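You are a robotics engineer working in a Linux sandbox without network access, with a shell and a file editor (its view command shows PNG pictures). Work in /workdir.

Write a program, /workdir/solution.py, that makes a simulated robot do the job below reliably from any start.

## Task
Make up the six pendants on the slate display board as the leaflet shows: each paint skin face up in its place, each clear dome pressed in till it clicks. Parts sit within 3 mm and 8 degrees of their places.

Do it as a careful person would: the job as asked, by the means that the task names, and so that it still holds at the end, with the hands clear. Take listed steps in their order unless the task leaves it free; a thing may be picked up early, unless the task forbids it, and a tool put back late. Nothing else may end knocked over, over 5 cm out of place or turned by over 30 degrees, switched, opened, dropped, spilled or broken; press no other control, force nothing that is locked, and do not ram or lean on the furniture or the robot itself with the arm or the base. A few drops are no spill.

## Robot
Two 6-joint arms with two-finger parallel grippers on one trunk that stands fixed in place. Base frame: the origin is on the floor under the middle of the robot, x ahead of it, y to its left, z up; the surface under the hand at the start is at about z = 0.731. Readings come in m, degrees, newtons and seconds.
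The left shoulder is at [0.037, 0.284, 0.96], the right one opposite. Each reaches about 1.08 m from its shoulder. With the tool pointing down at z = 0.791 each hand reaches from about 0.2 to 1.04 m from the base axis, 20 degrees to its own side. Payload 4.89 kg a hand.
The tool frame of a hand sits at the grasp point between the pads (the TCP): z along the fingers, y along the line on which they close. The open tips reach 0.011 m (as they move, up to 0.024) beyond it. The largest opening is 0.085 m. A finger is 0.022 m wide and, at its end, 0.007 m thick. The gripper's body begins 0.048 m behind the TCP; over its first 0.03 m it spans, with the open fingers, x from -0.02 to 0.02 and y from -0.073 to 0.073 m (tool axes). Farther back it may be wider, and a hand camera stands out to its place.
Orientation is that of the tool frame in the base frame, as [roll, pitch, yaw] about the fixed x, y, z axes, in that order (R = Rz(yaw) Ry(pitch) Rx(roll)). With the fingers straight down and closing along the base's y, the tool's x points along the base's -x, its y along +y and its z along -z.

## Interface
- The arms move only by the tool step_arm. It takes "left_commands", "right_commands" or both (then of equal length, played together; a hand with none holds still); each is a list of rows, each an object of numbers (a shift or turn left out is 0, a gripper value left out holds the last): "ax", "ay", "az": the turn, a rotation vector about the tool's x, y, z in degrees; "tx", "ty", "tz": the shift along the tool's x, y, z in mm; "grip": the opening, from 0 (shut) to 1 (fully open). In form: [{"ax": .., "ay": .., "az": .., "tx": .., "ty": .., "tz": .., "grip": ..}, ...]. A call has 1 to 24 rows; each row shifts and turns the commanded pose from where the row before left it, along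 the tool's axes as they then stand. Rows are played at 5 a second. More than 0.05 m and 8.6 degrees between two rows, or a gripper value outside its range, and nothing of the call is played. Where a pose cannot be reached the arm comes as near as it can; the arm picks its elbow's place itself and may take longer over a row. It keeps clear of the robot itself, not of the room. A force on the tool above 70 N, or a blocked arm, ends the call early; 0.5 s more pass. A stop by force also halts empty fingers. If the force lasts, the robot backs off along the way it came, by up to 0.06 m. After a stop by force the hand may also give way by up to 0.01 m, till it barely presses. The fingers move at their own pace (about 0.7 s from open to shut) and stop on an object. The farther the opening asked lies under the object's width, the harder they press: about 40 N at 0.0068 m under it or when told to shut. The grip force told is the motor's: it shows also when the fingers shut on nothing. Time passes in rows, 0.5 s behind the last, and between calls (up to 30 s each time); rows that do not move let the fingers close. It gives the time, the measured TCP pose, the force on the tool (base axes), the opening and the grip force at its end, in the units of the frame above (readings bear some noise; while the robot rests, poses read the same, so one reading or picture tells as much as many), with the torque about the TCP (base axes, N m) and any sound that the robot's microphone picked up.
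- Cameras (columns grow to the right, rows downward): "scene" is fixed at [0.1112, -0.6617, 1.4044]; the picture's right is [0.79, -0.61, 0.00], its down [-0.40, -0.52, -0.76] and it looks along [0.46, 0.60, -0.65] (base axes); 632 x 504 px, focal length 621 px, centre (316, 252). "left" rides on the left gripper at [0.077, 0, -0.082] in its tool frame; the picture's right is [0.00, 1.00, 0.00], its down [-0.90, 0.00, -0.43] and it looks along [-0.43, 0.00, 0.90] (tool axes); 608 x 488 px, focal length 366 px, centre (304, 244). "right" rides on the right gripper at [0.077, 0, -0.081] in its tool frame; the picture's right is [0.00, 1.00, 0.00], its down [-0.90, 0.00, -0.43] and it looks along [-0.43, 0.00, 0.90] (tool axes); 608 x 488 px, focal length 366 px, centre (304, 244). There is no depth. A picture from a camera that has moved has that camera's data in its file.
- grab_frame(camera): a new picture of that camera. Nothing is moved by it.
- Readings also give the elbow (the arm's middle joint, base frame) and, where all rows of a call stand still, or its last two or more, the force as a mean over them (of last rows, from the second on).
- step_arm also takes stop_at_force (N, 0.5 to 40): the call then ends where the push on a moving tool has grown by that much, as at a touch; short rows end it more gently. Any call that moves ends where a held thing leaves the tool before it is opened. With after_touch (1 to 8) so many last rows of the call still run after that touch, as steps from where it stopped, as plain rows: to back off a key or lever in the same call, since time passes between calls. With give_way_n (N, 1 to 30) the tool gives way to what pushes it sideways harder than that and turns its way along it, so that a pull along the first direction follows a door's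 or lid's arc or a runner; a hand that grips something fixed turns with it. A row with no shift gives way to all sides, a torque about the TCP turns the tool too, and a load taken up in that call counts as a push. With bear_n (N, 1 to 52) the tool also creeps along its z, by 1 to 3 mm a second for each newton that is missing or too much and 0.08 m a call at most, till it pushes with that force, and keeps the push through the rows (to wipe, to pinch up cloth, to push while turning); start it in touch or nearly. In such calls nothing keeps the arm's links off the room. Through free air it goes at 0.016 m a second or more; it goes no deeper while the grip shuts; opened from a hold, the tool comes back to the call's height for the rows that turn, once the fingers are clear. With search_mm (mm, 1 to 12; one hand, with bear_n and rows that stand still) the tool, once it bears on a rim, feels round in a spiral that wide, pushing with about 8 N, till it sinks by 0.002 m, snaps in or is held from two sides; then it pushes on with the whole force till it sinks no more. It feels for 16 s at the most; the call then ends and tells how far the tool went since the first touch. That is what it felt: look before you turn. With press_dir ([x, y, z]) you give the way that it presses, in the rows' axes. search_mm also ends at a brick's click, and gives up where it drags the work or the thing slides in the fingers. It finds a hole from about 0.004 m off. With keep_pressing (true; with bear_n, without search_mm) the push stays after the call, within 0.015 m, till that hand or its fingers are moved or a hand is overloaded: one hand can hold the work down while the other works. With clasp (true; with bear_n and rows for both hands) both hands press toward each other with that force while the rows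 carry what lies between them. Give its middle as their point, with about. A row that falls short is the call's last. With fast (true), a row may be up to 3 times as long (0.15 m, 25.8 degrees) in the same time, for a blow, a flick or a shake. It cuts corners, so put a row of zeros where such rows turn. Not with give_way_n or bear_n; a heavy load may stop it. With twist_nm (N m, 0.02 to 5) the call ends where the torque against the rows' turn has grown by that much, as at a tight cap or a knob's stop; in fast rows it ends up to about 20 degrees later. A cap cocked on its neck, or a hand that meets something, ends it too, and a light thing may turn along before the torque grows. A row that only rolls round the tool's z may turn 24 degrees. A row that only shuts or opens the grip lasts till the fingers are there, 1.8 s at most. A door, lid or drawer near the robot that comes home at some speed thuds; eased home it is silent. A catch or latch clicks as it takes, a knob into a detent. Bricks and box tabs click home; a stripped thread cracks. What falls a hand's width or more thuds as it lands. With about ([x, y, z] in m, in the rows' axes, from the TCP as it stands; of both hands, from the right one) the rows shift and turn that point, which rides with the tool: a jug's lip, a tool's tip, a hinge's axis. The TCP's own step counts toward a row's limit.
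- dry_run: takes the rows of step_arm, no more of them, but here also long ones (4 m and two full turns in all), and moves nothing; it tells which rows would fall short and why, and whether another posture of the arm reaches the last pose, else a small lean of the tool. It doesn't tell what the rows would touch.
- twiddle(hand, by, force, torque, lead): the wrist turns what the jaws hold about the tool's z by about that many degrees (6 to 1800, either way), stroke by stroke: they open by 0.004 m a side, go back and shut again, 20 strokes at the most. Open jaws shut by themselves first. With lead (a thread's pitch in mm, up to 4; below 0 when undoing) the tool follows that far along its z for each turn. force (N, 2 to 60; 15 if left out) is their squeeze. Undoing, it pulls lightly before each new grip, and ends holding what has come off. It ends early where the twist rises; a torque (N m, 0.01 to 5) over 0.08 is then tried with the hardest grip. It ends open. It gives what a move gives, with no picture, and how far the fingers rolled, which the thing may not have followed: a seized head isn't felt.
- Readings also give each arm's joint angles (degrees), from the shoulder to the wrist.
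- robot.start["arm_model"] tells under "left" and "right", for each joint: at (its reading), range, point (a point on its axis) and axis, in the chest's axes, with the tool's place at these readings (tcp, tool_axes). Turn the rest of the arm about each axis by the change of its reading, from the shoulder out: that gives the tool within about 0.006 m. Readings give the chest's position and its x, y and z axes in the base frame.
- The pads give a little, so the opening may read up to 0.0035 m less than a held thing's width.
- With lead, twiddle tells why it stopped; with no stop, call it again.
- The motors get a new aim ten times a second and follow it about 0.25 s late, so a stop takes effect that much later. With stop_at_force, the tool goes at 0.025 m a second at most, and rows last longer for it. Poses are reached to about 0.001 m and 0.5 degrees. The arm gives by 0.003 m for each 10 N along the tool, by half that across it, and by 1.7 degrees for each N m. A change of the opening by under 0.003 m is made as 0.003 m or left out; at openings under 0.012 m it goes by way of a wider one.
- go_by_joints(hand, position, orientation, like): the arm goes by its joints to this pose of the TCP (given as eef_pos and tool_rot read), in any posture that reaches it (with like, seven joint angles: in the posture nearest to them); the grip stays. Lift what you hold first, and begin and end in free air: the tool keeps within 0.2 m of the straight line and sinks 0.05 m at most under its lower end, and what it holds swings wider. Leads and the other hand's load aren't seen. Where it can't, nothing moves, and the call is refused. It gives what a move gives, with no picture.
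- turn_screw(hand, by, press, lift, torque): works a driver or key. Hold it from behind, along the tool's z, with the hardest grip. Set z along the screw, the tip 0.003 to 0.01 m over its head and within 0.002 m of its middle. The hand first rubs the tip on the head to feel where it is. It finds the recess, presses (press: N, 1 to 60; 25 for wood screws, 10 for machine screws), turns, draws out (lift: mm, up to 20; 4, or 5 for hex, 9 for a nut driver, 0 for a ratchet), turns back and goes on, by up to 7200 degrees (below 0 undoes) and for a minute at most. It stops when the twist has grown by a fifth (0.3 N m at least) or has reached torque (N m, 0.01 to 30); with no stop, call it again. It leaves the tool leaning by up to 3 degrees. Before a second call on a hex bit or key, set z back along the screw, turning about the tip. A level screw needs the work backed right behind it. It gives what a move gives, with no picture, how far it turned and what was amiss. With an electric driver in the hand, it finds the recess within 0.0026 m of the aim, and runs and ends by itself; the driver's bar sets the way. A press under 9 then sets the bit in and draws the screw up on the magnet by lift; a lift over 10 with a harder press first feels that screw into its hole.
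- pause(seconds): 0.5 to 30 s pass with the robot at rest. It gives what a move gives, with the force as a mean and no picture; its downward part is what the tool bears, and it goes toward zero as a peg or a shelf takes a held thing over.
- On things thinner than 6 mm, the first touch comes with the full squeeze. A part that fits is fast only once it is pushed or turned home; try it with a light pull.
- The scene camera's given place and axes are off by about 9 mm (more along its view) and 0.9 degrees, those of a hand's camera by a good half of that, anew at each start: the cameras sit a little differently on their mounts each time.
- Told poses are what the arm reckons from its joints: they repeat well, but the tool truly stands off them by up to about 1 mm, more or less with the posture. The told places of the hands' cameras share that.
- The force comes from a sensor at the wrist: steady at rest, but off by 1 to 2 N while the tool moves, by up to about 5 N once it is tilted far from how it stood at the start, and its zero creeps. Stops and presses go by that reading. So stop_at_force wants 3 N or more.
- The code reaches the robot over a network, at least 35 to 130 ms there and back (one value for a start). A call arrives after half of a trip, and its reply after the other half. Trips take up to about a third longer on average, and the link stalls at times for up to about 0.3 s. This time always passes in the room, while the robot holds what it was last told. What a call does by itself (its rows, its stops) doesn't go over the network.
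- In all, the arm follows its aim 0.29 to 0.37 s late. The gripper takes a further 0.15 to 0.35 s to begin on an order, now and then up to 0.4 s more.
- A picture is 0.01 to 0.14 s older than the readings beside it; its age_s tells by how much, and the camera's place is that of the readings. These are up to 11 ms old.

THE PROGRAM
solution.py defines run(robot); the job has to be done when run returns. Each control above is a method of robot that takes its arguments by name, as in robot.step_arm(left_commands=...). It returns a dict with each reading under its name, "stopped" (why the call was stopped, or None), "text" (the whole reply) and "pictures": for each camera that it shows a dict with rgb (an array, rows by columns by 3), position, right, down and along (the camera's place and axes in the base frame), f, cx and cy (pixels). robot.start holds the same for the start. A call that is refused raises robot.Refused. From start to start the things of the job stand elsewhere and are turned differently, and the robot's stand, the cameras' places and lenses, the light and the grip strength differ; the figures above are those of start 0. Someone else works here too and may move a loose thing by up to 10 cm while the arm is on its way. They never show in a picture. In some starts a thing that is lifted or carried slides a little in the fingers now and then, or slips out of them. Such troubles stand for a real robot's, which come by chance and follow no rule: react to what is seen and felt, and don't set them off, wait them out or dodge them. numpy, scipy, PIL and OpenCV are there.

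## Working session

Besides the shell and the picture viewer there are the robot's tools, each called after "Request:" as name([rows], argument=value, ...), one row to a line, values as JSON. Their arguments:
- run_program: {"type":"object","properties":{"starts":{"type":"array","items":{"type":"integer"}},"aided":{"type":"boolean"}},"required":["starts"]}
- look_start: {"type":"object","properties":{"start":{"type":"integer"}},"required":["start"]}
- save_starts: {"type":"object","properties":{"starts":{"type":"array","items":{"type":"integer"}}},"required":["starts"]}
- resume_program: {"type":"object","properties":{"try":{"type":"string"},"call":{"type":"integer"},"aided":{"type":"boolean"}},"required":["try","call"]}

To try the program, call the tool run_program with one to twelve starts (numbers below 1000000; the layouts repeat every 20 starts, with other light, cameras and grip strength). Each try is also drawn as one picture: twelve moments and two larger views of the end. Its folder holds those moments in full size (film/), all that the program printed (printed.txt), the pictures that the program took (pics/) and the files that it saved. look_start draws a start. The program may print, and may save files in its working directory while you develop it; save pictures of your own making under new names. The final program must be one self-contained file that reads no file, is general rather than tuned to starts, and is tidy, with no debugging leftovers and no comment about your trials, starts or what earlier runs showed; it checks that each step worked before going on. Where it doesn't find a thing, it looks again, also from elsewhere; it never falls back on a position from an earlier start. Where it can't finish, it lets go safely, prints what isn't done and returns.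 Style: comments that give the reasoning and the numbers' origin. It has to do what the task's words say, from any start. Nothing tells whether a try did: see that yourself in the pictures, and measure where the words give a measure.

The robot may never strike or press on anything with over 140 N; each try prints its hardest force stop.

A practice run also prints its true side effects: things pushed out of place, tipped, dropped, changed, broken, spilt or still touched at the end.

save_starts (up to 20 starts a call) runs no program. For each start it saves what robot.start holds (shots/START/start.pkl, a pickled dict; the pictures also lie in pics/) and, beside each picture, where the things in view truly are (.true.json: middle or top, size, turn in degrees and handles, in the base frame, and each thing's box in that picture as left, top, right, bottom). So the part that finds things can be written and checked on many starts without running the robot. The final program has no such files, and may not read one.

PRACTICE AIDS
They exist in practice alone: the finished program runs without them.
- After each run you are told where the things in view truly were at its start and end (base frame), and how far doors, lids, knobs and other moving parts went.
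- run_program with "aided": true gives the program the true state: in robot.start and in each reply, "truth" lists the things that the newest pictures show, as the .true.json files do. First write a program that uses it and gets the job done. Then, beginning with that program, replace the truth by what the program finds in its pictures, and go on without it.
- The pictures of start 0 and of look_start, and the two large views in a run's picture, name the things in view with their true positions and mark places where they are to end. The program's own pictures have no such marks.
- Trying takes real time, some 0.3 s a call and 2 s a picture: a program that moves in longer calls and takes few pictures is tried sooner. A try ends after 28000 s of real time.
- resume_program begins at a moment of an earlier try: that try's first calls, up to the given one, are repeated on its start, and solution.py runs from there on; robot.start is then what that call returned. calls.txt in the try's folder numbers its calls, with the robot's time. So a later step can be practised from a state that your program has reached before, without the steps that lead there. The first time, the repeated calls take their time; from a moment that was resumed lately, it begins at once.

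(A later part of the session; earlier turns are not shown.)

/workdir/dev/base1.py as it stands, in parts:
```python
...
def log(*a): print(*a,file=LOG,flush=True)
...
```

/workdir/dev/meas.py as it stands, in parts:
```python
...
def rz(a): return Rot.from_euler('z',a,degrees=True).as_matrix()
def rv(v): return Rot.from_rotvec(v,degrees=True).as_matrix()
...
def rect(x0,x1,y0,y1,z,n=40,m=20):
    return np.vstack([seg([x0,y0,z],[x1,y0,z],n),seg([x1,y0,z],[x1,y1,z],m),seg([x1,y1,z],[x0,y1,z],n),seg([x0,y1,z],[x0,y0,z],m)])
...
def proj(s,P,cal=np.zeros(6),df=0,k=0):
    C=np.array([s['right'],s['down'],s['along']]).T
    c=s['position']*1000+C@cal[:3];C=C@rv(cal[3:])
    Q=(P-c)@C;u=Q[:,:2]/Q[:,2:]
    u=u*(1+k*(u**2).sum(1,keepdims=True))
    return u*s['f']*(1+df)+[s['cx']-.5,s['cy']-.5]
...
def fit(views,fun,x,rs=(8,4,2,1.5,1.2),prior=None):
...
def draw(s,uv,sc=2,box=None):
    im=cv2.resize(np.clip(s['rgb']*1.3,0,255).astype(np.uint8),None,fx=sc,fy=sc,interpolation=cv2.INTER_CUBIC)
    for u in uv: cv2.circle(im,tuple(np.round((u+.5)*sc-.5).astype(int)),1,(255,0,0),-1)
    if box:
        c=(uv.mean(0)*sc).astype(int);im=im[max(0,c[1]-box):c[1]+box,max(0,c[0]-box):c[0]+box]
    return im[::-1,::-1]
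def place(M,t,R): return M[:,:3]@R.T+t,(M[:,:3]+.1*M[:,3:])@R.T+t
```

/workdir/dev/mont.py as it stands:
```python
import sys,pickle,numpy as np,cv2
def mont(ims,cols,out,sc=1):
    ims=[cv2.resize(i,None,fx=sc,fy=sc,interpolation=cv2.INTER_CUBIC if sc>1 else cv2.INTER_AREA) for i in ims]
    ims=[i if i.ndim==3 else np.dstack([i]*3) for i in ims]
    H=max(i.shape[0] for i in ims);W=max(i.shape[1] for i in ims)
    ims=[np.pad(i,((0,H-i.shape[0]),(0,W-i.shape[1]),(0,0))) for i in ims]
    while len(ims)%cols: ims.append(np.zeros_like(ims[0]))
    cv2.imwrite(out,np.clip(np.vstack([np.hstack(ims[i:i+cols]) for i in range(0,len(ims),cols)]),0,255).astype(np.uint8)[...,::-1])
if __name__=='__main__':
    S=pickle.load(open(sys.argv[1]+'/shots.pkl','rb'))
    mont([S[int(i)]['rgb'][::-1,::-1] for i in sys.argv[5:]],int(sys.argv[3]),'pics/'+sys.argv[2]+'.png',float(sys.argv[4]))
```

View /workdir/pics/a.png

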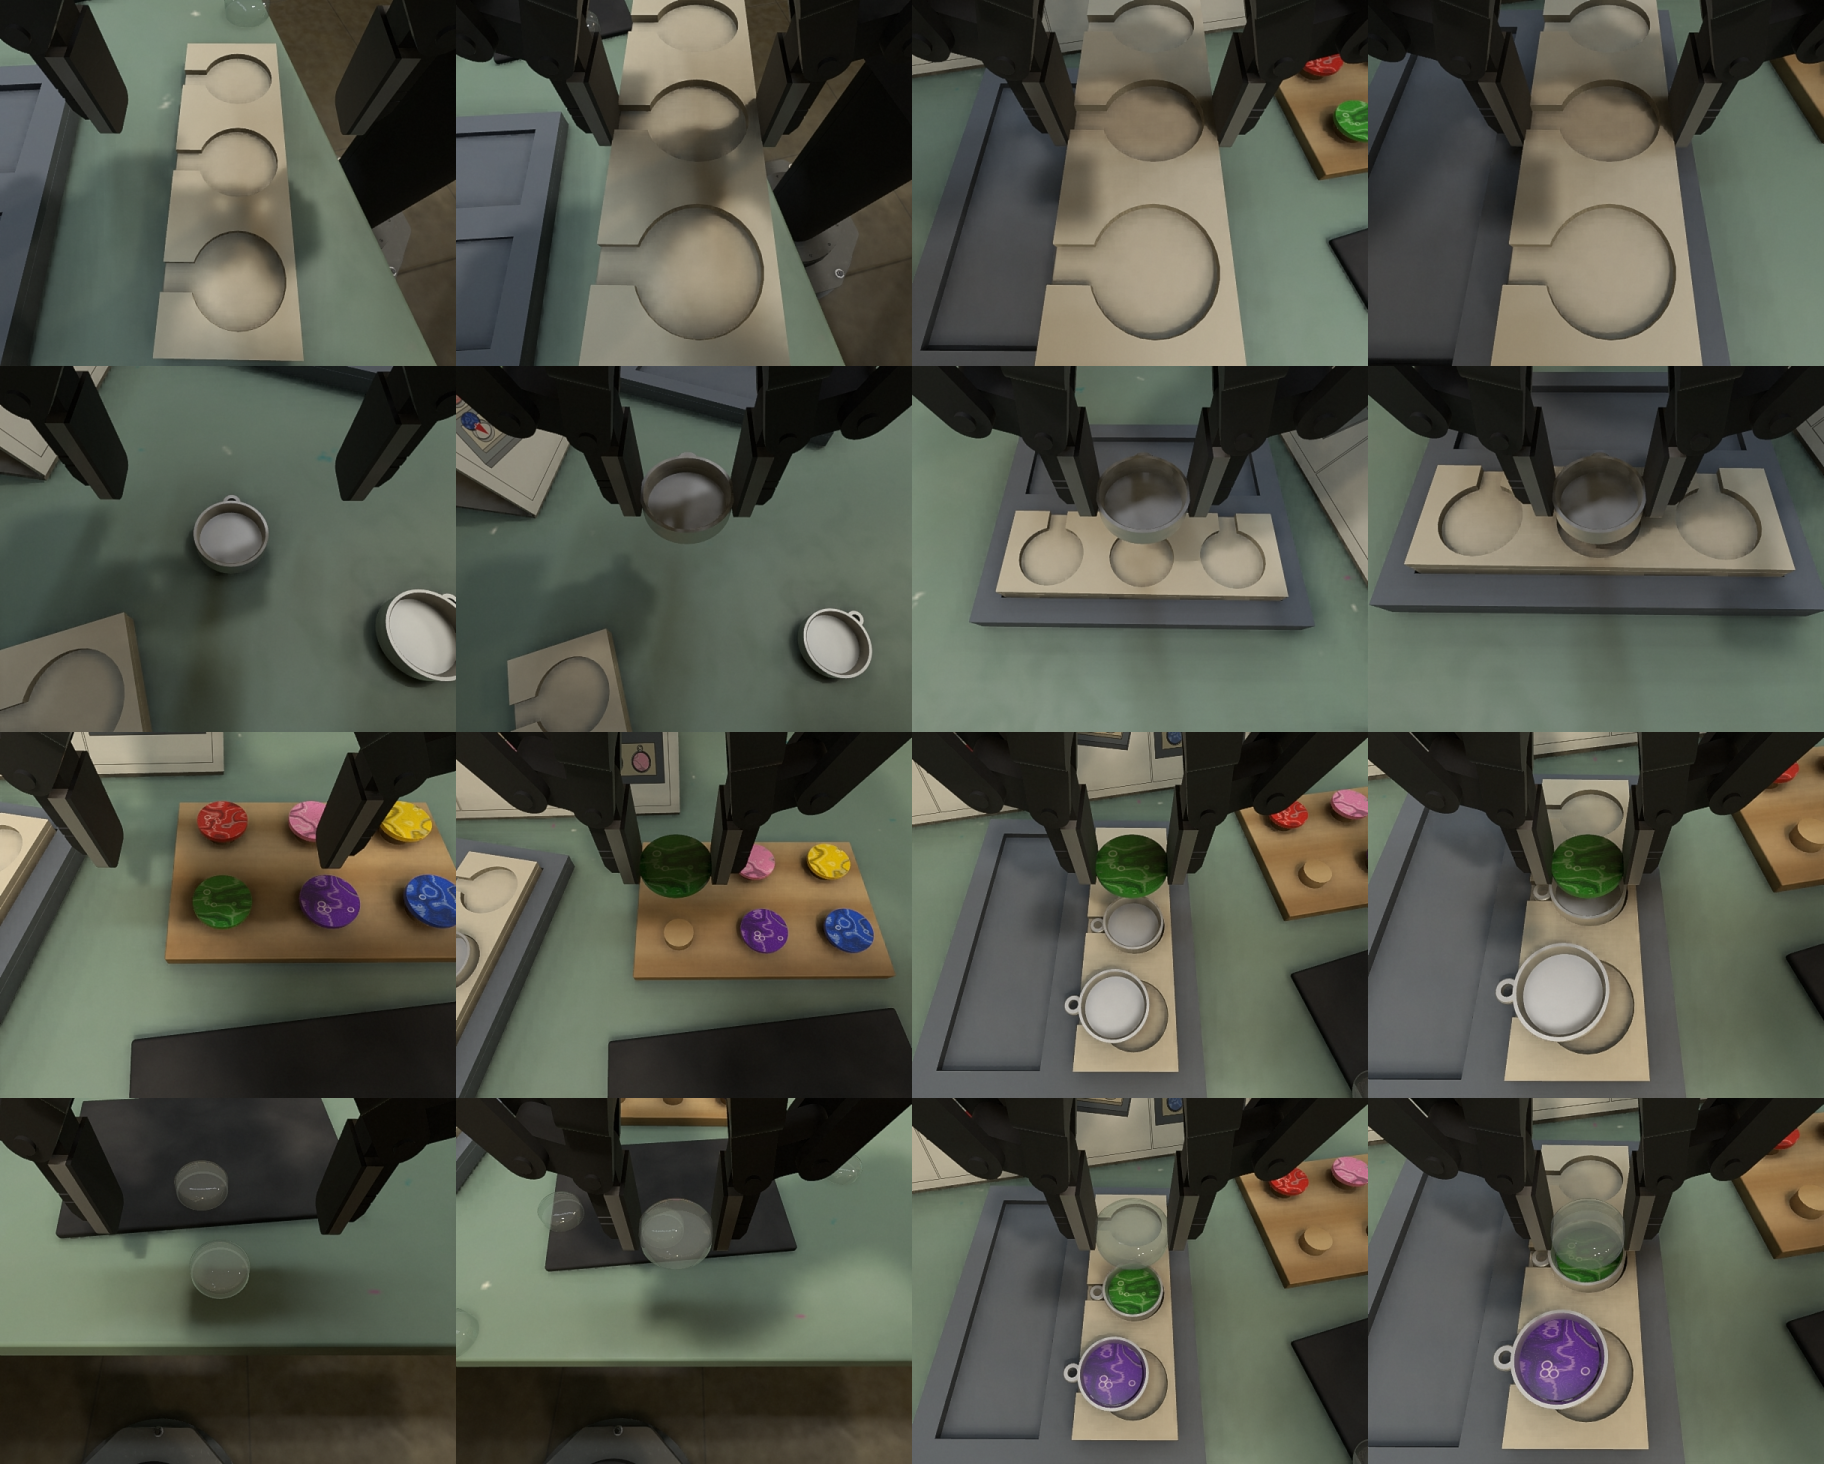

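```bash
cd /workdir && cat > dev/z1.py <<'E'
from meas import *
S=pickle.load(open('runs/008_start0/shots.pkl','rb'));S3=pickle.load(open('runs/003_start0/shots.pkl','rb'))
def crop(s,c,h,sc=None):
    im=s['rgb'][::-1,::-1][max(0,c[1]-h):c[1]+h,max(0,c[0]-h):c[0]+h].astype(np.float32)
    im=np.log(im+10);lo,hi=np.percentile(im,[1,98.5]);im=np.clip((im-lo)/(hi-lo),0,1)*255
    return cv2.resize(im,(400,400),interpolation=cv2.INTER_CUBIC)
def at(s,P,cal=np.array([-1.6,0.2,-2.6,-0.25,-0.35,-0.05])):
    u=proj(s,np.array([P],float),cal)[0];return (int(607-u[0]),int(487-u[1]))
D=(335,-175,737)
ims=[crop(S[52],at(S[52],D),45),crop(S[53],at(S[53],D),60),crop(S[53],(268,116),55),crop(S[54],at(S[54],D),70),crop(S[55],at(S[55],D),70),crop(S[56],(292,180),70),crop(S[56],(137,150),45),crop(S[61],at(S[61],(540,49,766)),60),
crop(S[11],(308,226),65),crop(S[14],(306,175),80),crop(S[20],at(S[20],(540,49,766)),70),crop(S[41],at(S[41],(540,49,766)),60)]
mont(ims,4,'pics/a.png')
E
python3 dev/z1.py
```

```text
(no output)
```

View /workdir/pics/a.png

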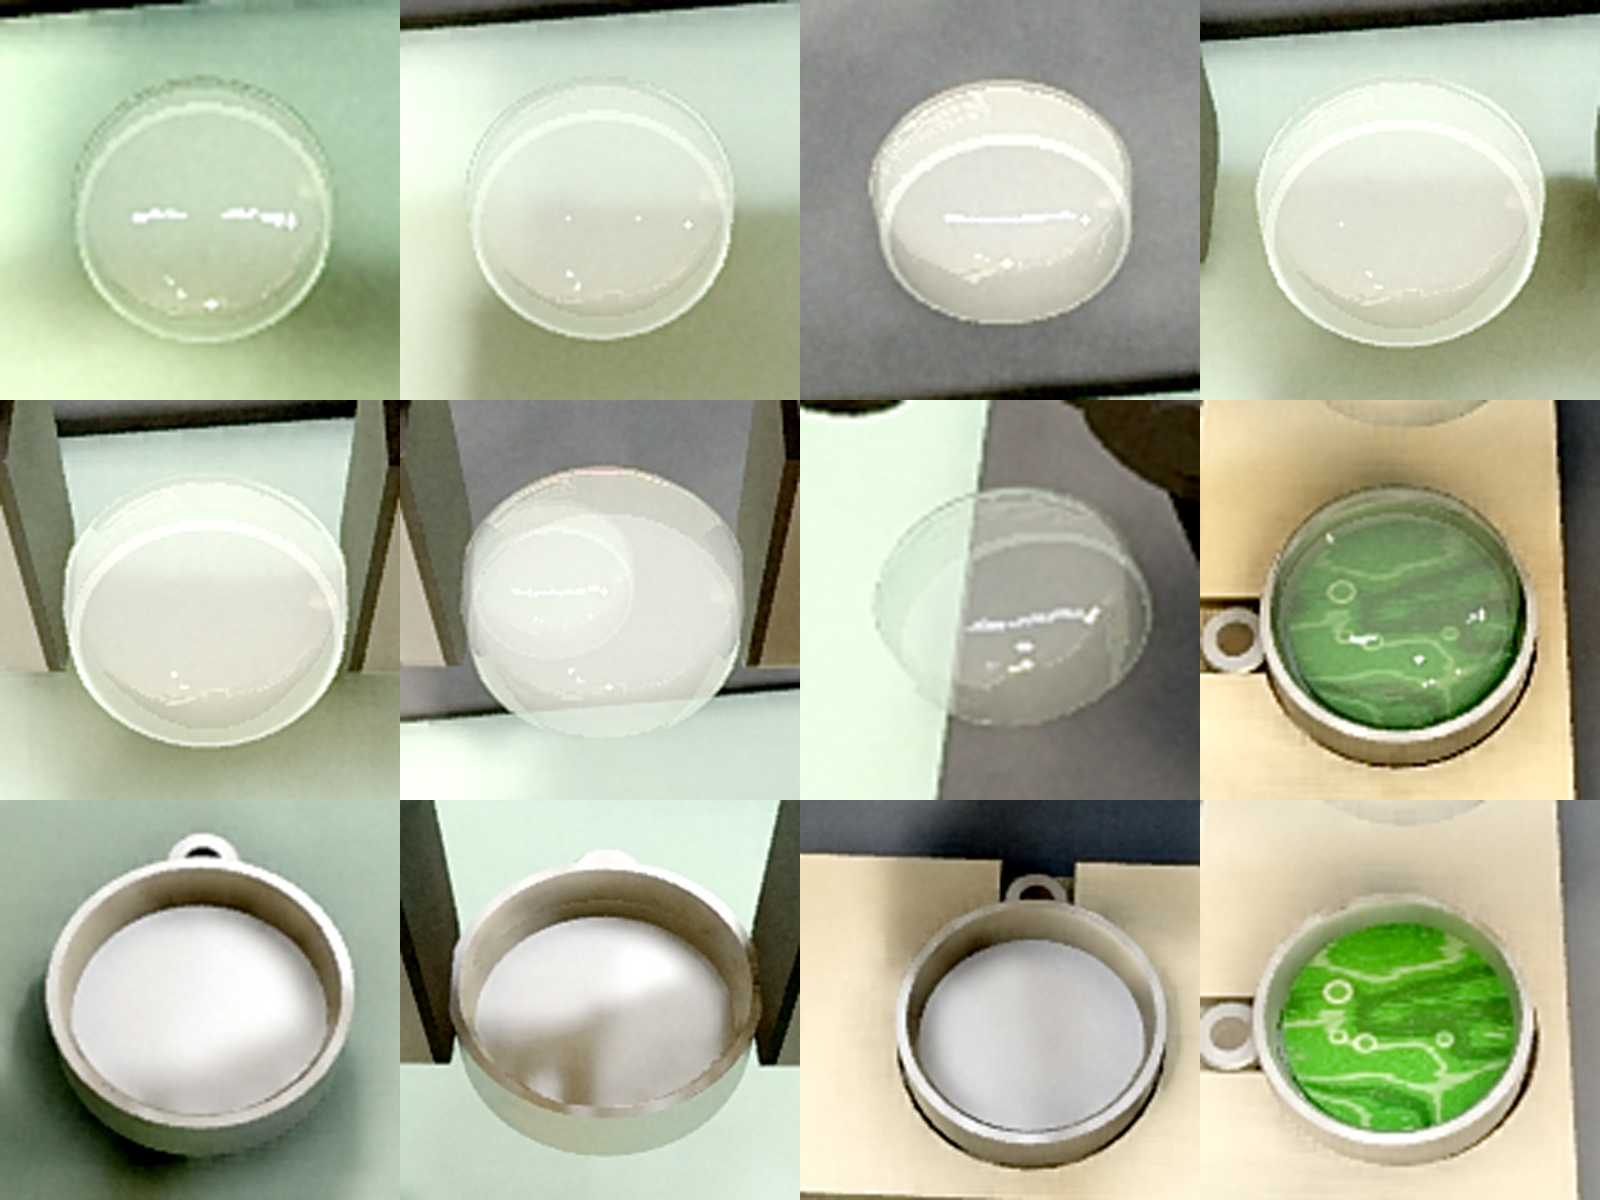

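```bash
cd /workdir && cat > dev/tr.py <<'E'
import pickle,json,glob,numpy as np
def truth(n):
    out=[]
    def add(ts):
        for t in ts:
            if 'centre' in t and not any(t['name']==o['name'] and np.hypot(*(np.array(t['centre'])-o['centre'])[:2])<.01 for o in out): out.append(t)
    f=glob.glob(f'runs/00[56]_start{n}/shots.pkl')
    if f:
        for s in pickle.load(open(f[0],'rb')): add(s['truth'])
    for f in glob.glob(f'shots/{n}/**/*.true.json',recursive=True):
        j=json.load(open(f)); add(j if isinstance(j,list) else [v for k,v in j.items() if isinstance(v,list)][0])
    return out
if __name__=='__main__':
    import sys
    for n in map(int,sys.argv[1:]):
        ts=truth(n);o=[]
        b=[t for t in ts if 'board' in t['name']]
        for t in ts:
            c=np.array(t['centre'][:2])*1000;dl=np.hypot(*(c-[60,420]));dr=np.hypot(*(c-[60,-420]))
            if not(285<dl<915 or 285<dr<915):
                o.append('%s(%d,%d) L%d R%d rel%d'%(t['name'].split()[-1],*c,dl,dr,(t['yaw']-np.degrees(np.arctan2(c[1]-420,c[0]-60))+90)%180-90))
        s=''
        if b: c=np.array(b[0]['centre'][:2])*1000;s='board (%d,%d) L%d R%d'%(*c,np.hypot(*(c-[60,420])),np.hypot(*(c-[60,-420])))
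        print(n,len(ts),s,'; '.join(o))
E
python3 dev/tr.py $(seq 0 39)
```

```text
0 16 board (547,93) L586 R707 bezel(318,487) L266 R942 rel86
1 16 board (558,230) L533 R818 
2 16 board (765,171) L747 R919 
3 16 board (665,138) L667 R823 
4 16 board (559,261) L523 R844 
5 16 board (567,-31) L678 R639 
6 16 board (502,220) L485 R777 
7 16 board (654,168) L645 R835 
8 16 board (674,148) L671 R836 
9 16 board (621,132) L630 R787 
10 16 board (529,125) L554 R719 
11 16 board (510,230) L488 R790 
12 16 board (644,120) L656 R795 
13 16 board (590,206) L571 R820 
14 16 board (747,190) L724 R918 strip(1018,445) L958 R1290 rel-23
15 16 board (788,165) L771 R933 
16 16 board (750,182) L729 R915 strip(977,483) L919 R1286 rel3
17 16 board (534,226) L512 R801 
18 16 board (730,240) L693 R940 disc(946,22) L971 R990 rel-24; disc(899,-18) L946 R930 rel-21; disc(905,69) L915 R976 rel-26
19 16 board (515,29) L599 R639 
20 17 board (547,93) L586 R707 bezel(318,487) L266 R942 rel86
21 18 board (503,82) L557 R669 
22 16 board (765,171) L747 R919 
23 16 board (665,138) L667 R823 
24 16 board (559,261) L523 R844 
25 16 board (567,-31) L678 R639 
26 16 board (701,235) L667 R916 
27 17 board (654,168) L645 R835 
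28 16 board (674,148) L671 R836 
29 16 board (621,132) L630 R787 
30 16 board (529,125) L554 R719 
31 16 board (510,230) L488 R790 
32 19 board (644,120) L656 R795 
33 16 board (590,206) L571 R820 
34 16 board (747,190) L724 R918 strip(1018,445) L958 R1290 rel-23
35 19 board (534,137) L552 R731 
36 17 board (750,182) L729 R915 strip(977,483) L919 R1286 rel3
37 16 board (787,191) L762 R949 strip(974,504) L917 R1299 rel24
38 16 board (730,240) L693 R940 disc(946,22) L971 R990 rel-24; disc(899,-18) L946 R930 rel-21; bezel(319,491) L268 R947 rel-72; disc(905,69) L915 R976 rel-26
39 16 board (515,29) L599 R639 
```

```bash
cd /workdir && cat > dev/z2.py <<'E'
from meas import *
def top(s,z,x0=-100,x1=1400,y0=-1200,y1=1200,res=3):
    X,Y=np.meshgrid(np.arange(x1,x0,-res),np.arange(y1,y0,-res),indexing='ij')
    P=np.c_[X.ravel(),Y.ravel(),np.full(X.size,z)].astype(float)
    uv=proj(s,P).astype(np.float32).reshape(*X.shape,2)
    ok=((P-s['position']*1000)@s['along']>50).reshape(X.shape)&(uv[...,0]>1)&(uv[...,0]<606)&(uv[...,1]>1)&(uv[...,1]<486)&~((uv[...,1]>290)&(abs(uv[...,0]-304)>110))
    return cv2.remap(s['rgb'],uv[...,0],uv[...,1],cv2.INTER_LINEAR),ok
ims=[]
for n in(0,25,38):
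    S=pickle.load(open(f'runs/007_start{n}/shots.pkl','rb'));M=0
    for i in(2,7,1,6,4,9,8,3,5,0):
        im,ok=top(S[i],735);M=np.where(ok[...,None],im,M)
    ims.append(M.astype(np.uint8))
S=pickle.load(open('runs/007_start0/shots.pkl','rb'))
S2=pickle.load(open('runs/007_start25/shots.pkl','rb'))
ims+=[S[0]['rgb'][::-1,::-1],S[5]['rgb'][::-1,::-1],S2[5]['rgb'][::-1,::-1]]
mont(ims,2,'pics/a.png')
E
python3 dev/z2.py
```

```text
(no output)
```

View /workdir/pics/a.png

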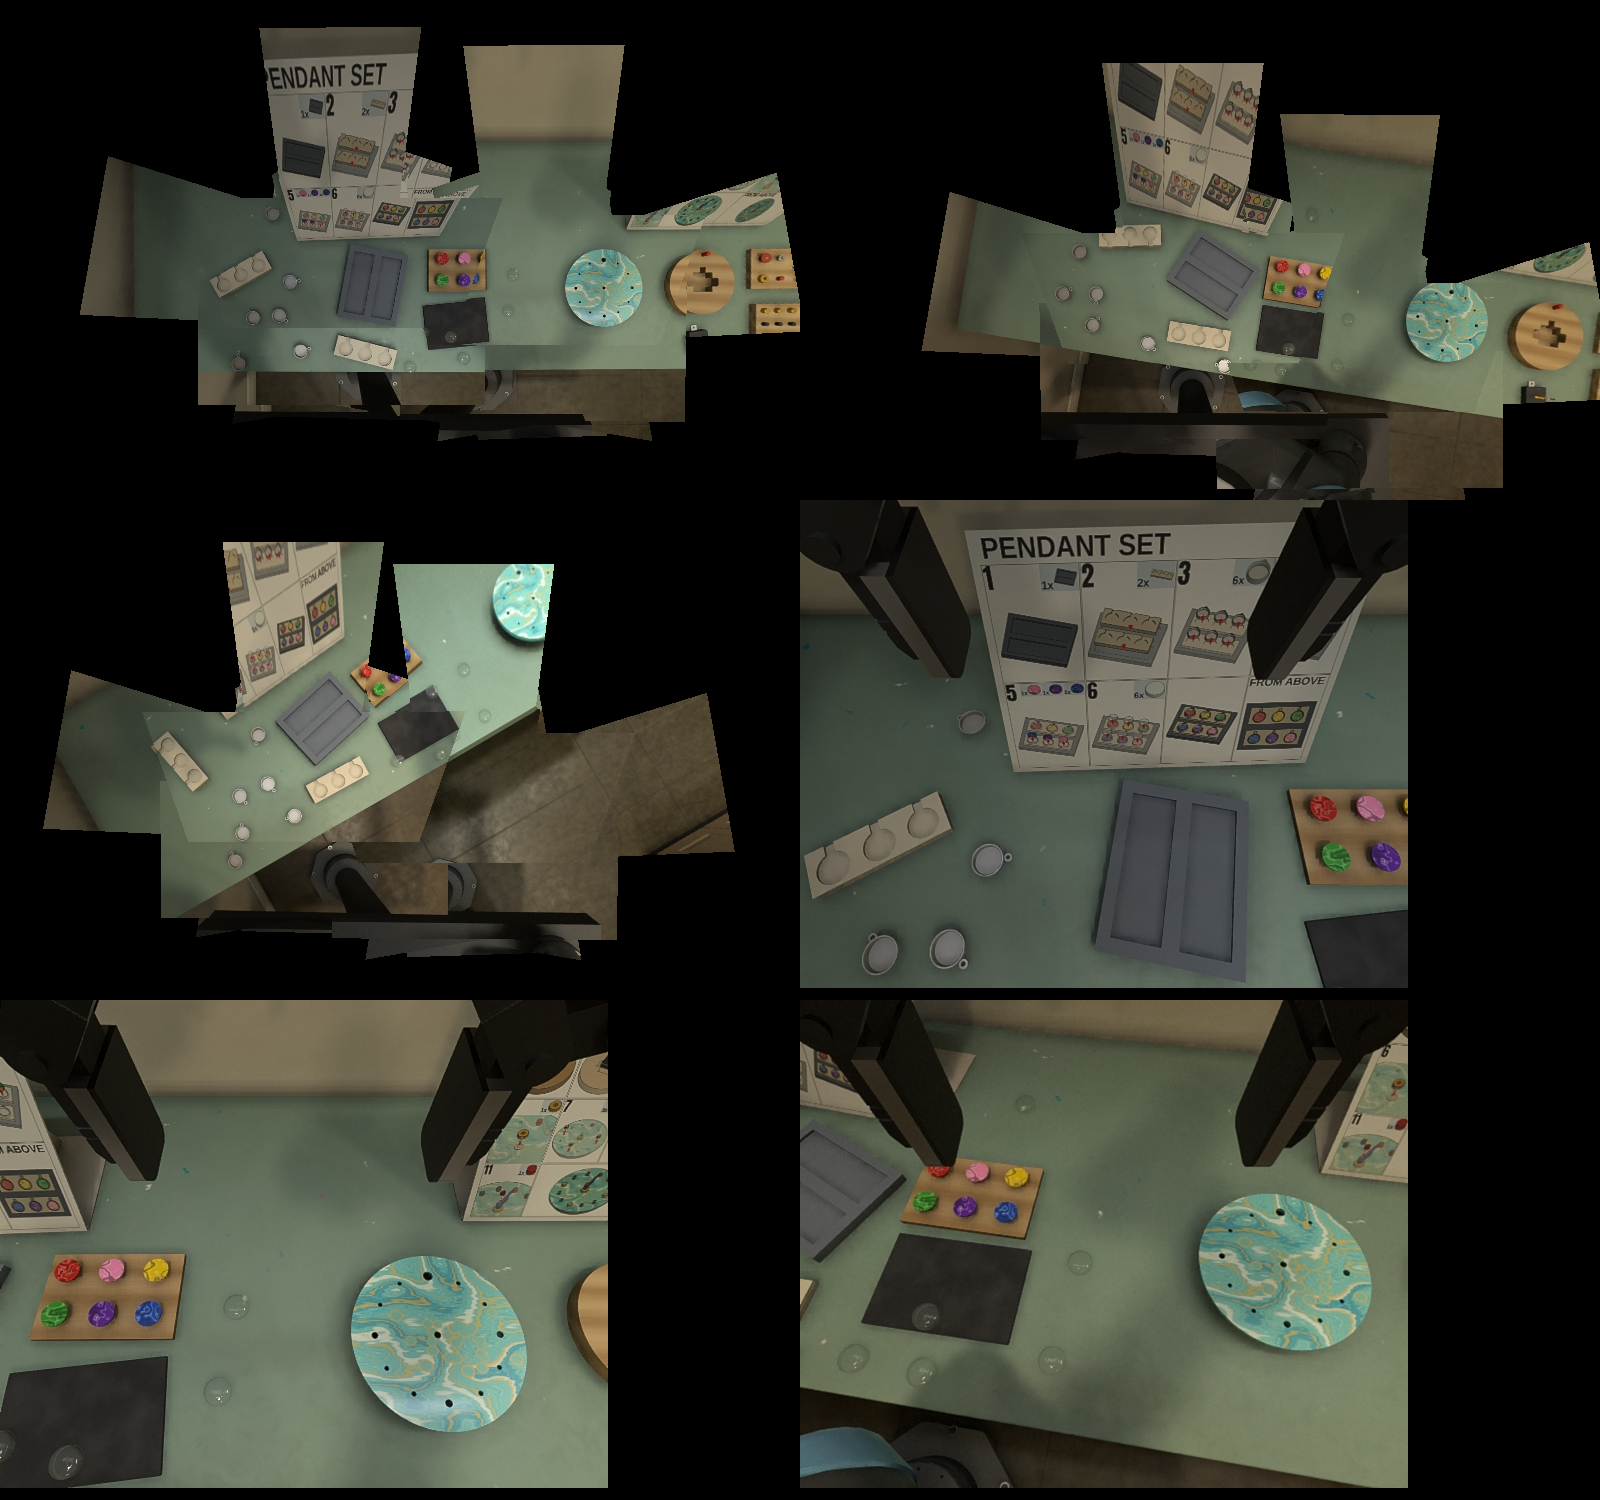

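```bash
cd /workdir && cat > dev/m5.py <<'E'
from meas import *
CAL={'left':np.array([2.8,3.7,7.6,0.24,0.49,-0.29]),'right':np.array([-1.6,0.2,-2.6,-0.25,-0.35,-0.05])}
S3=pickle.load(open('runs/003_start0/shots.pkl','rb'));S7=pickle.load(open('runs/007_start0/shots.pkl','rb'));S8=pickle.load(open('runs/008_start0/shots.pkl','rb'))
def hit(s,uv,z):
    cal=CAL[s['hand']];C=np.array([s['right'],s['down'],s['along']]).T;c=s['position']*1000+C@cal[:3];C=C@rv(cal[3:])
    d=C@[(607-uv[0]-303.5)/s['f'],(487-uv[1]-243.5)/s['f'],1];return c+d*(z-c[2])/d[2]
a=hit(S7[0],(213,272),731);b=hit(S7[0],(504,262),731);print(a,b,np.linalg.norm(a-b))
print('stand',hit(S7[5],(88,230),731),hit(S7[5],(103,168),731),'second',hit(S7[5],(463,220),731),hit(S7[5],(607,220),731))
print('stand25',*[hit(pickle.load(open('runs/007_start25/shots.pkl','rb'))[5],u,731) for u in((174,57),(118,135))])
ims=[]
def go(views,model,x,rs,box=None,sc=1):
    def fun(x,i):
        M,t,R=model(x,views[i]);a,b=place(M,t,R);c=CAL[views[i]['hand']];return proj(views[i],a,c),proj(views[i],b,c)
    x=fit(views,fun,x,rs);print(x)
    for i in(0,len(views)-1): ims.append(draw(views[i],fun(x,i)[0],sc,box))
go([S7[0],S3[0],S3[1],S3[2],S3[3],S3[4],S7[5]],lambda x,s:(rect(0,x[4],-x[3]/2,x[3]/2,0),[x[0],x[1],x[6]],rz(x[2])@rv([0,-x[5],0])),[*(a+b)[:2]/2,2,400,280,60,731],(25,15,8,4,2,1.5))
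c=(hit(S7[5],(48,254),741)+hit(S7[5],(173,340),741))/2
go([S3[14],S3[15],S3[16],S8[32]],lambda x,s:(rect(-x[3]/2,x[3]/2,-x[4]/2,x[4]/2,0),[x[0],x[1],x[5]],rz(x[2])),[*c[:2],-90,186,124,741],(5,3,2,1.5))
print('mat',[hit(S3[17],(np.array(u)-[547,878])/.9,737) for u in((750,1003),(763,1145),(977,1124))])
p=[hit(S3[17],(np.array(u)-[547,878])/.9,737) for u in((750,1003),(977,1124))];c=np.mean(p,0)
go([S3[17],S3[14],S3[18],S3[19],S3[20],S8[52]],lambda x,s:(rect(-x[3]/2,x[3]/2,-x[4]/2,x[4]/2,0),[x[0],x[1],x[5]],rz(x[2])),[*c[:2],-84,190,135,737],(5,3,2,1.5))
mont(ims,3,'pics/a.png',.9)
E
python3 dev/m5.py
```

```text
[681.141 317.146 731.   ] [ 700.175 -106.975  731.   ] 424.5483070041587
stand [ 700.697 -102.871  731.   ] [819.019 -98.095 731.   ] second [ 719.582 -688.174  731.   ] [ 720.034 -917.426  731.   ]
stand25 [ 893.347 -225.106  731.   ] [ 691.295 -155.867  731.   ]
n 243 mad 0.25304435497625405
[689.146 100.769   2.419 411.192 270.365  60.011 735.463]
n 356 mad 0.237568642711028
[ 595.127 -162.507  -89.683  182.283  123.486  740.629]
mat [array([489.566, -59.097, 737.   ]), array([358.942, -72.046, 737.   ]), array([ 379.299, -269.582,  737.   ])]
n 346 mad 0.23087795878726025
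[ 435.219 -164.135  -83.909  200.431  135.958  734.981]
```

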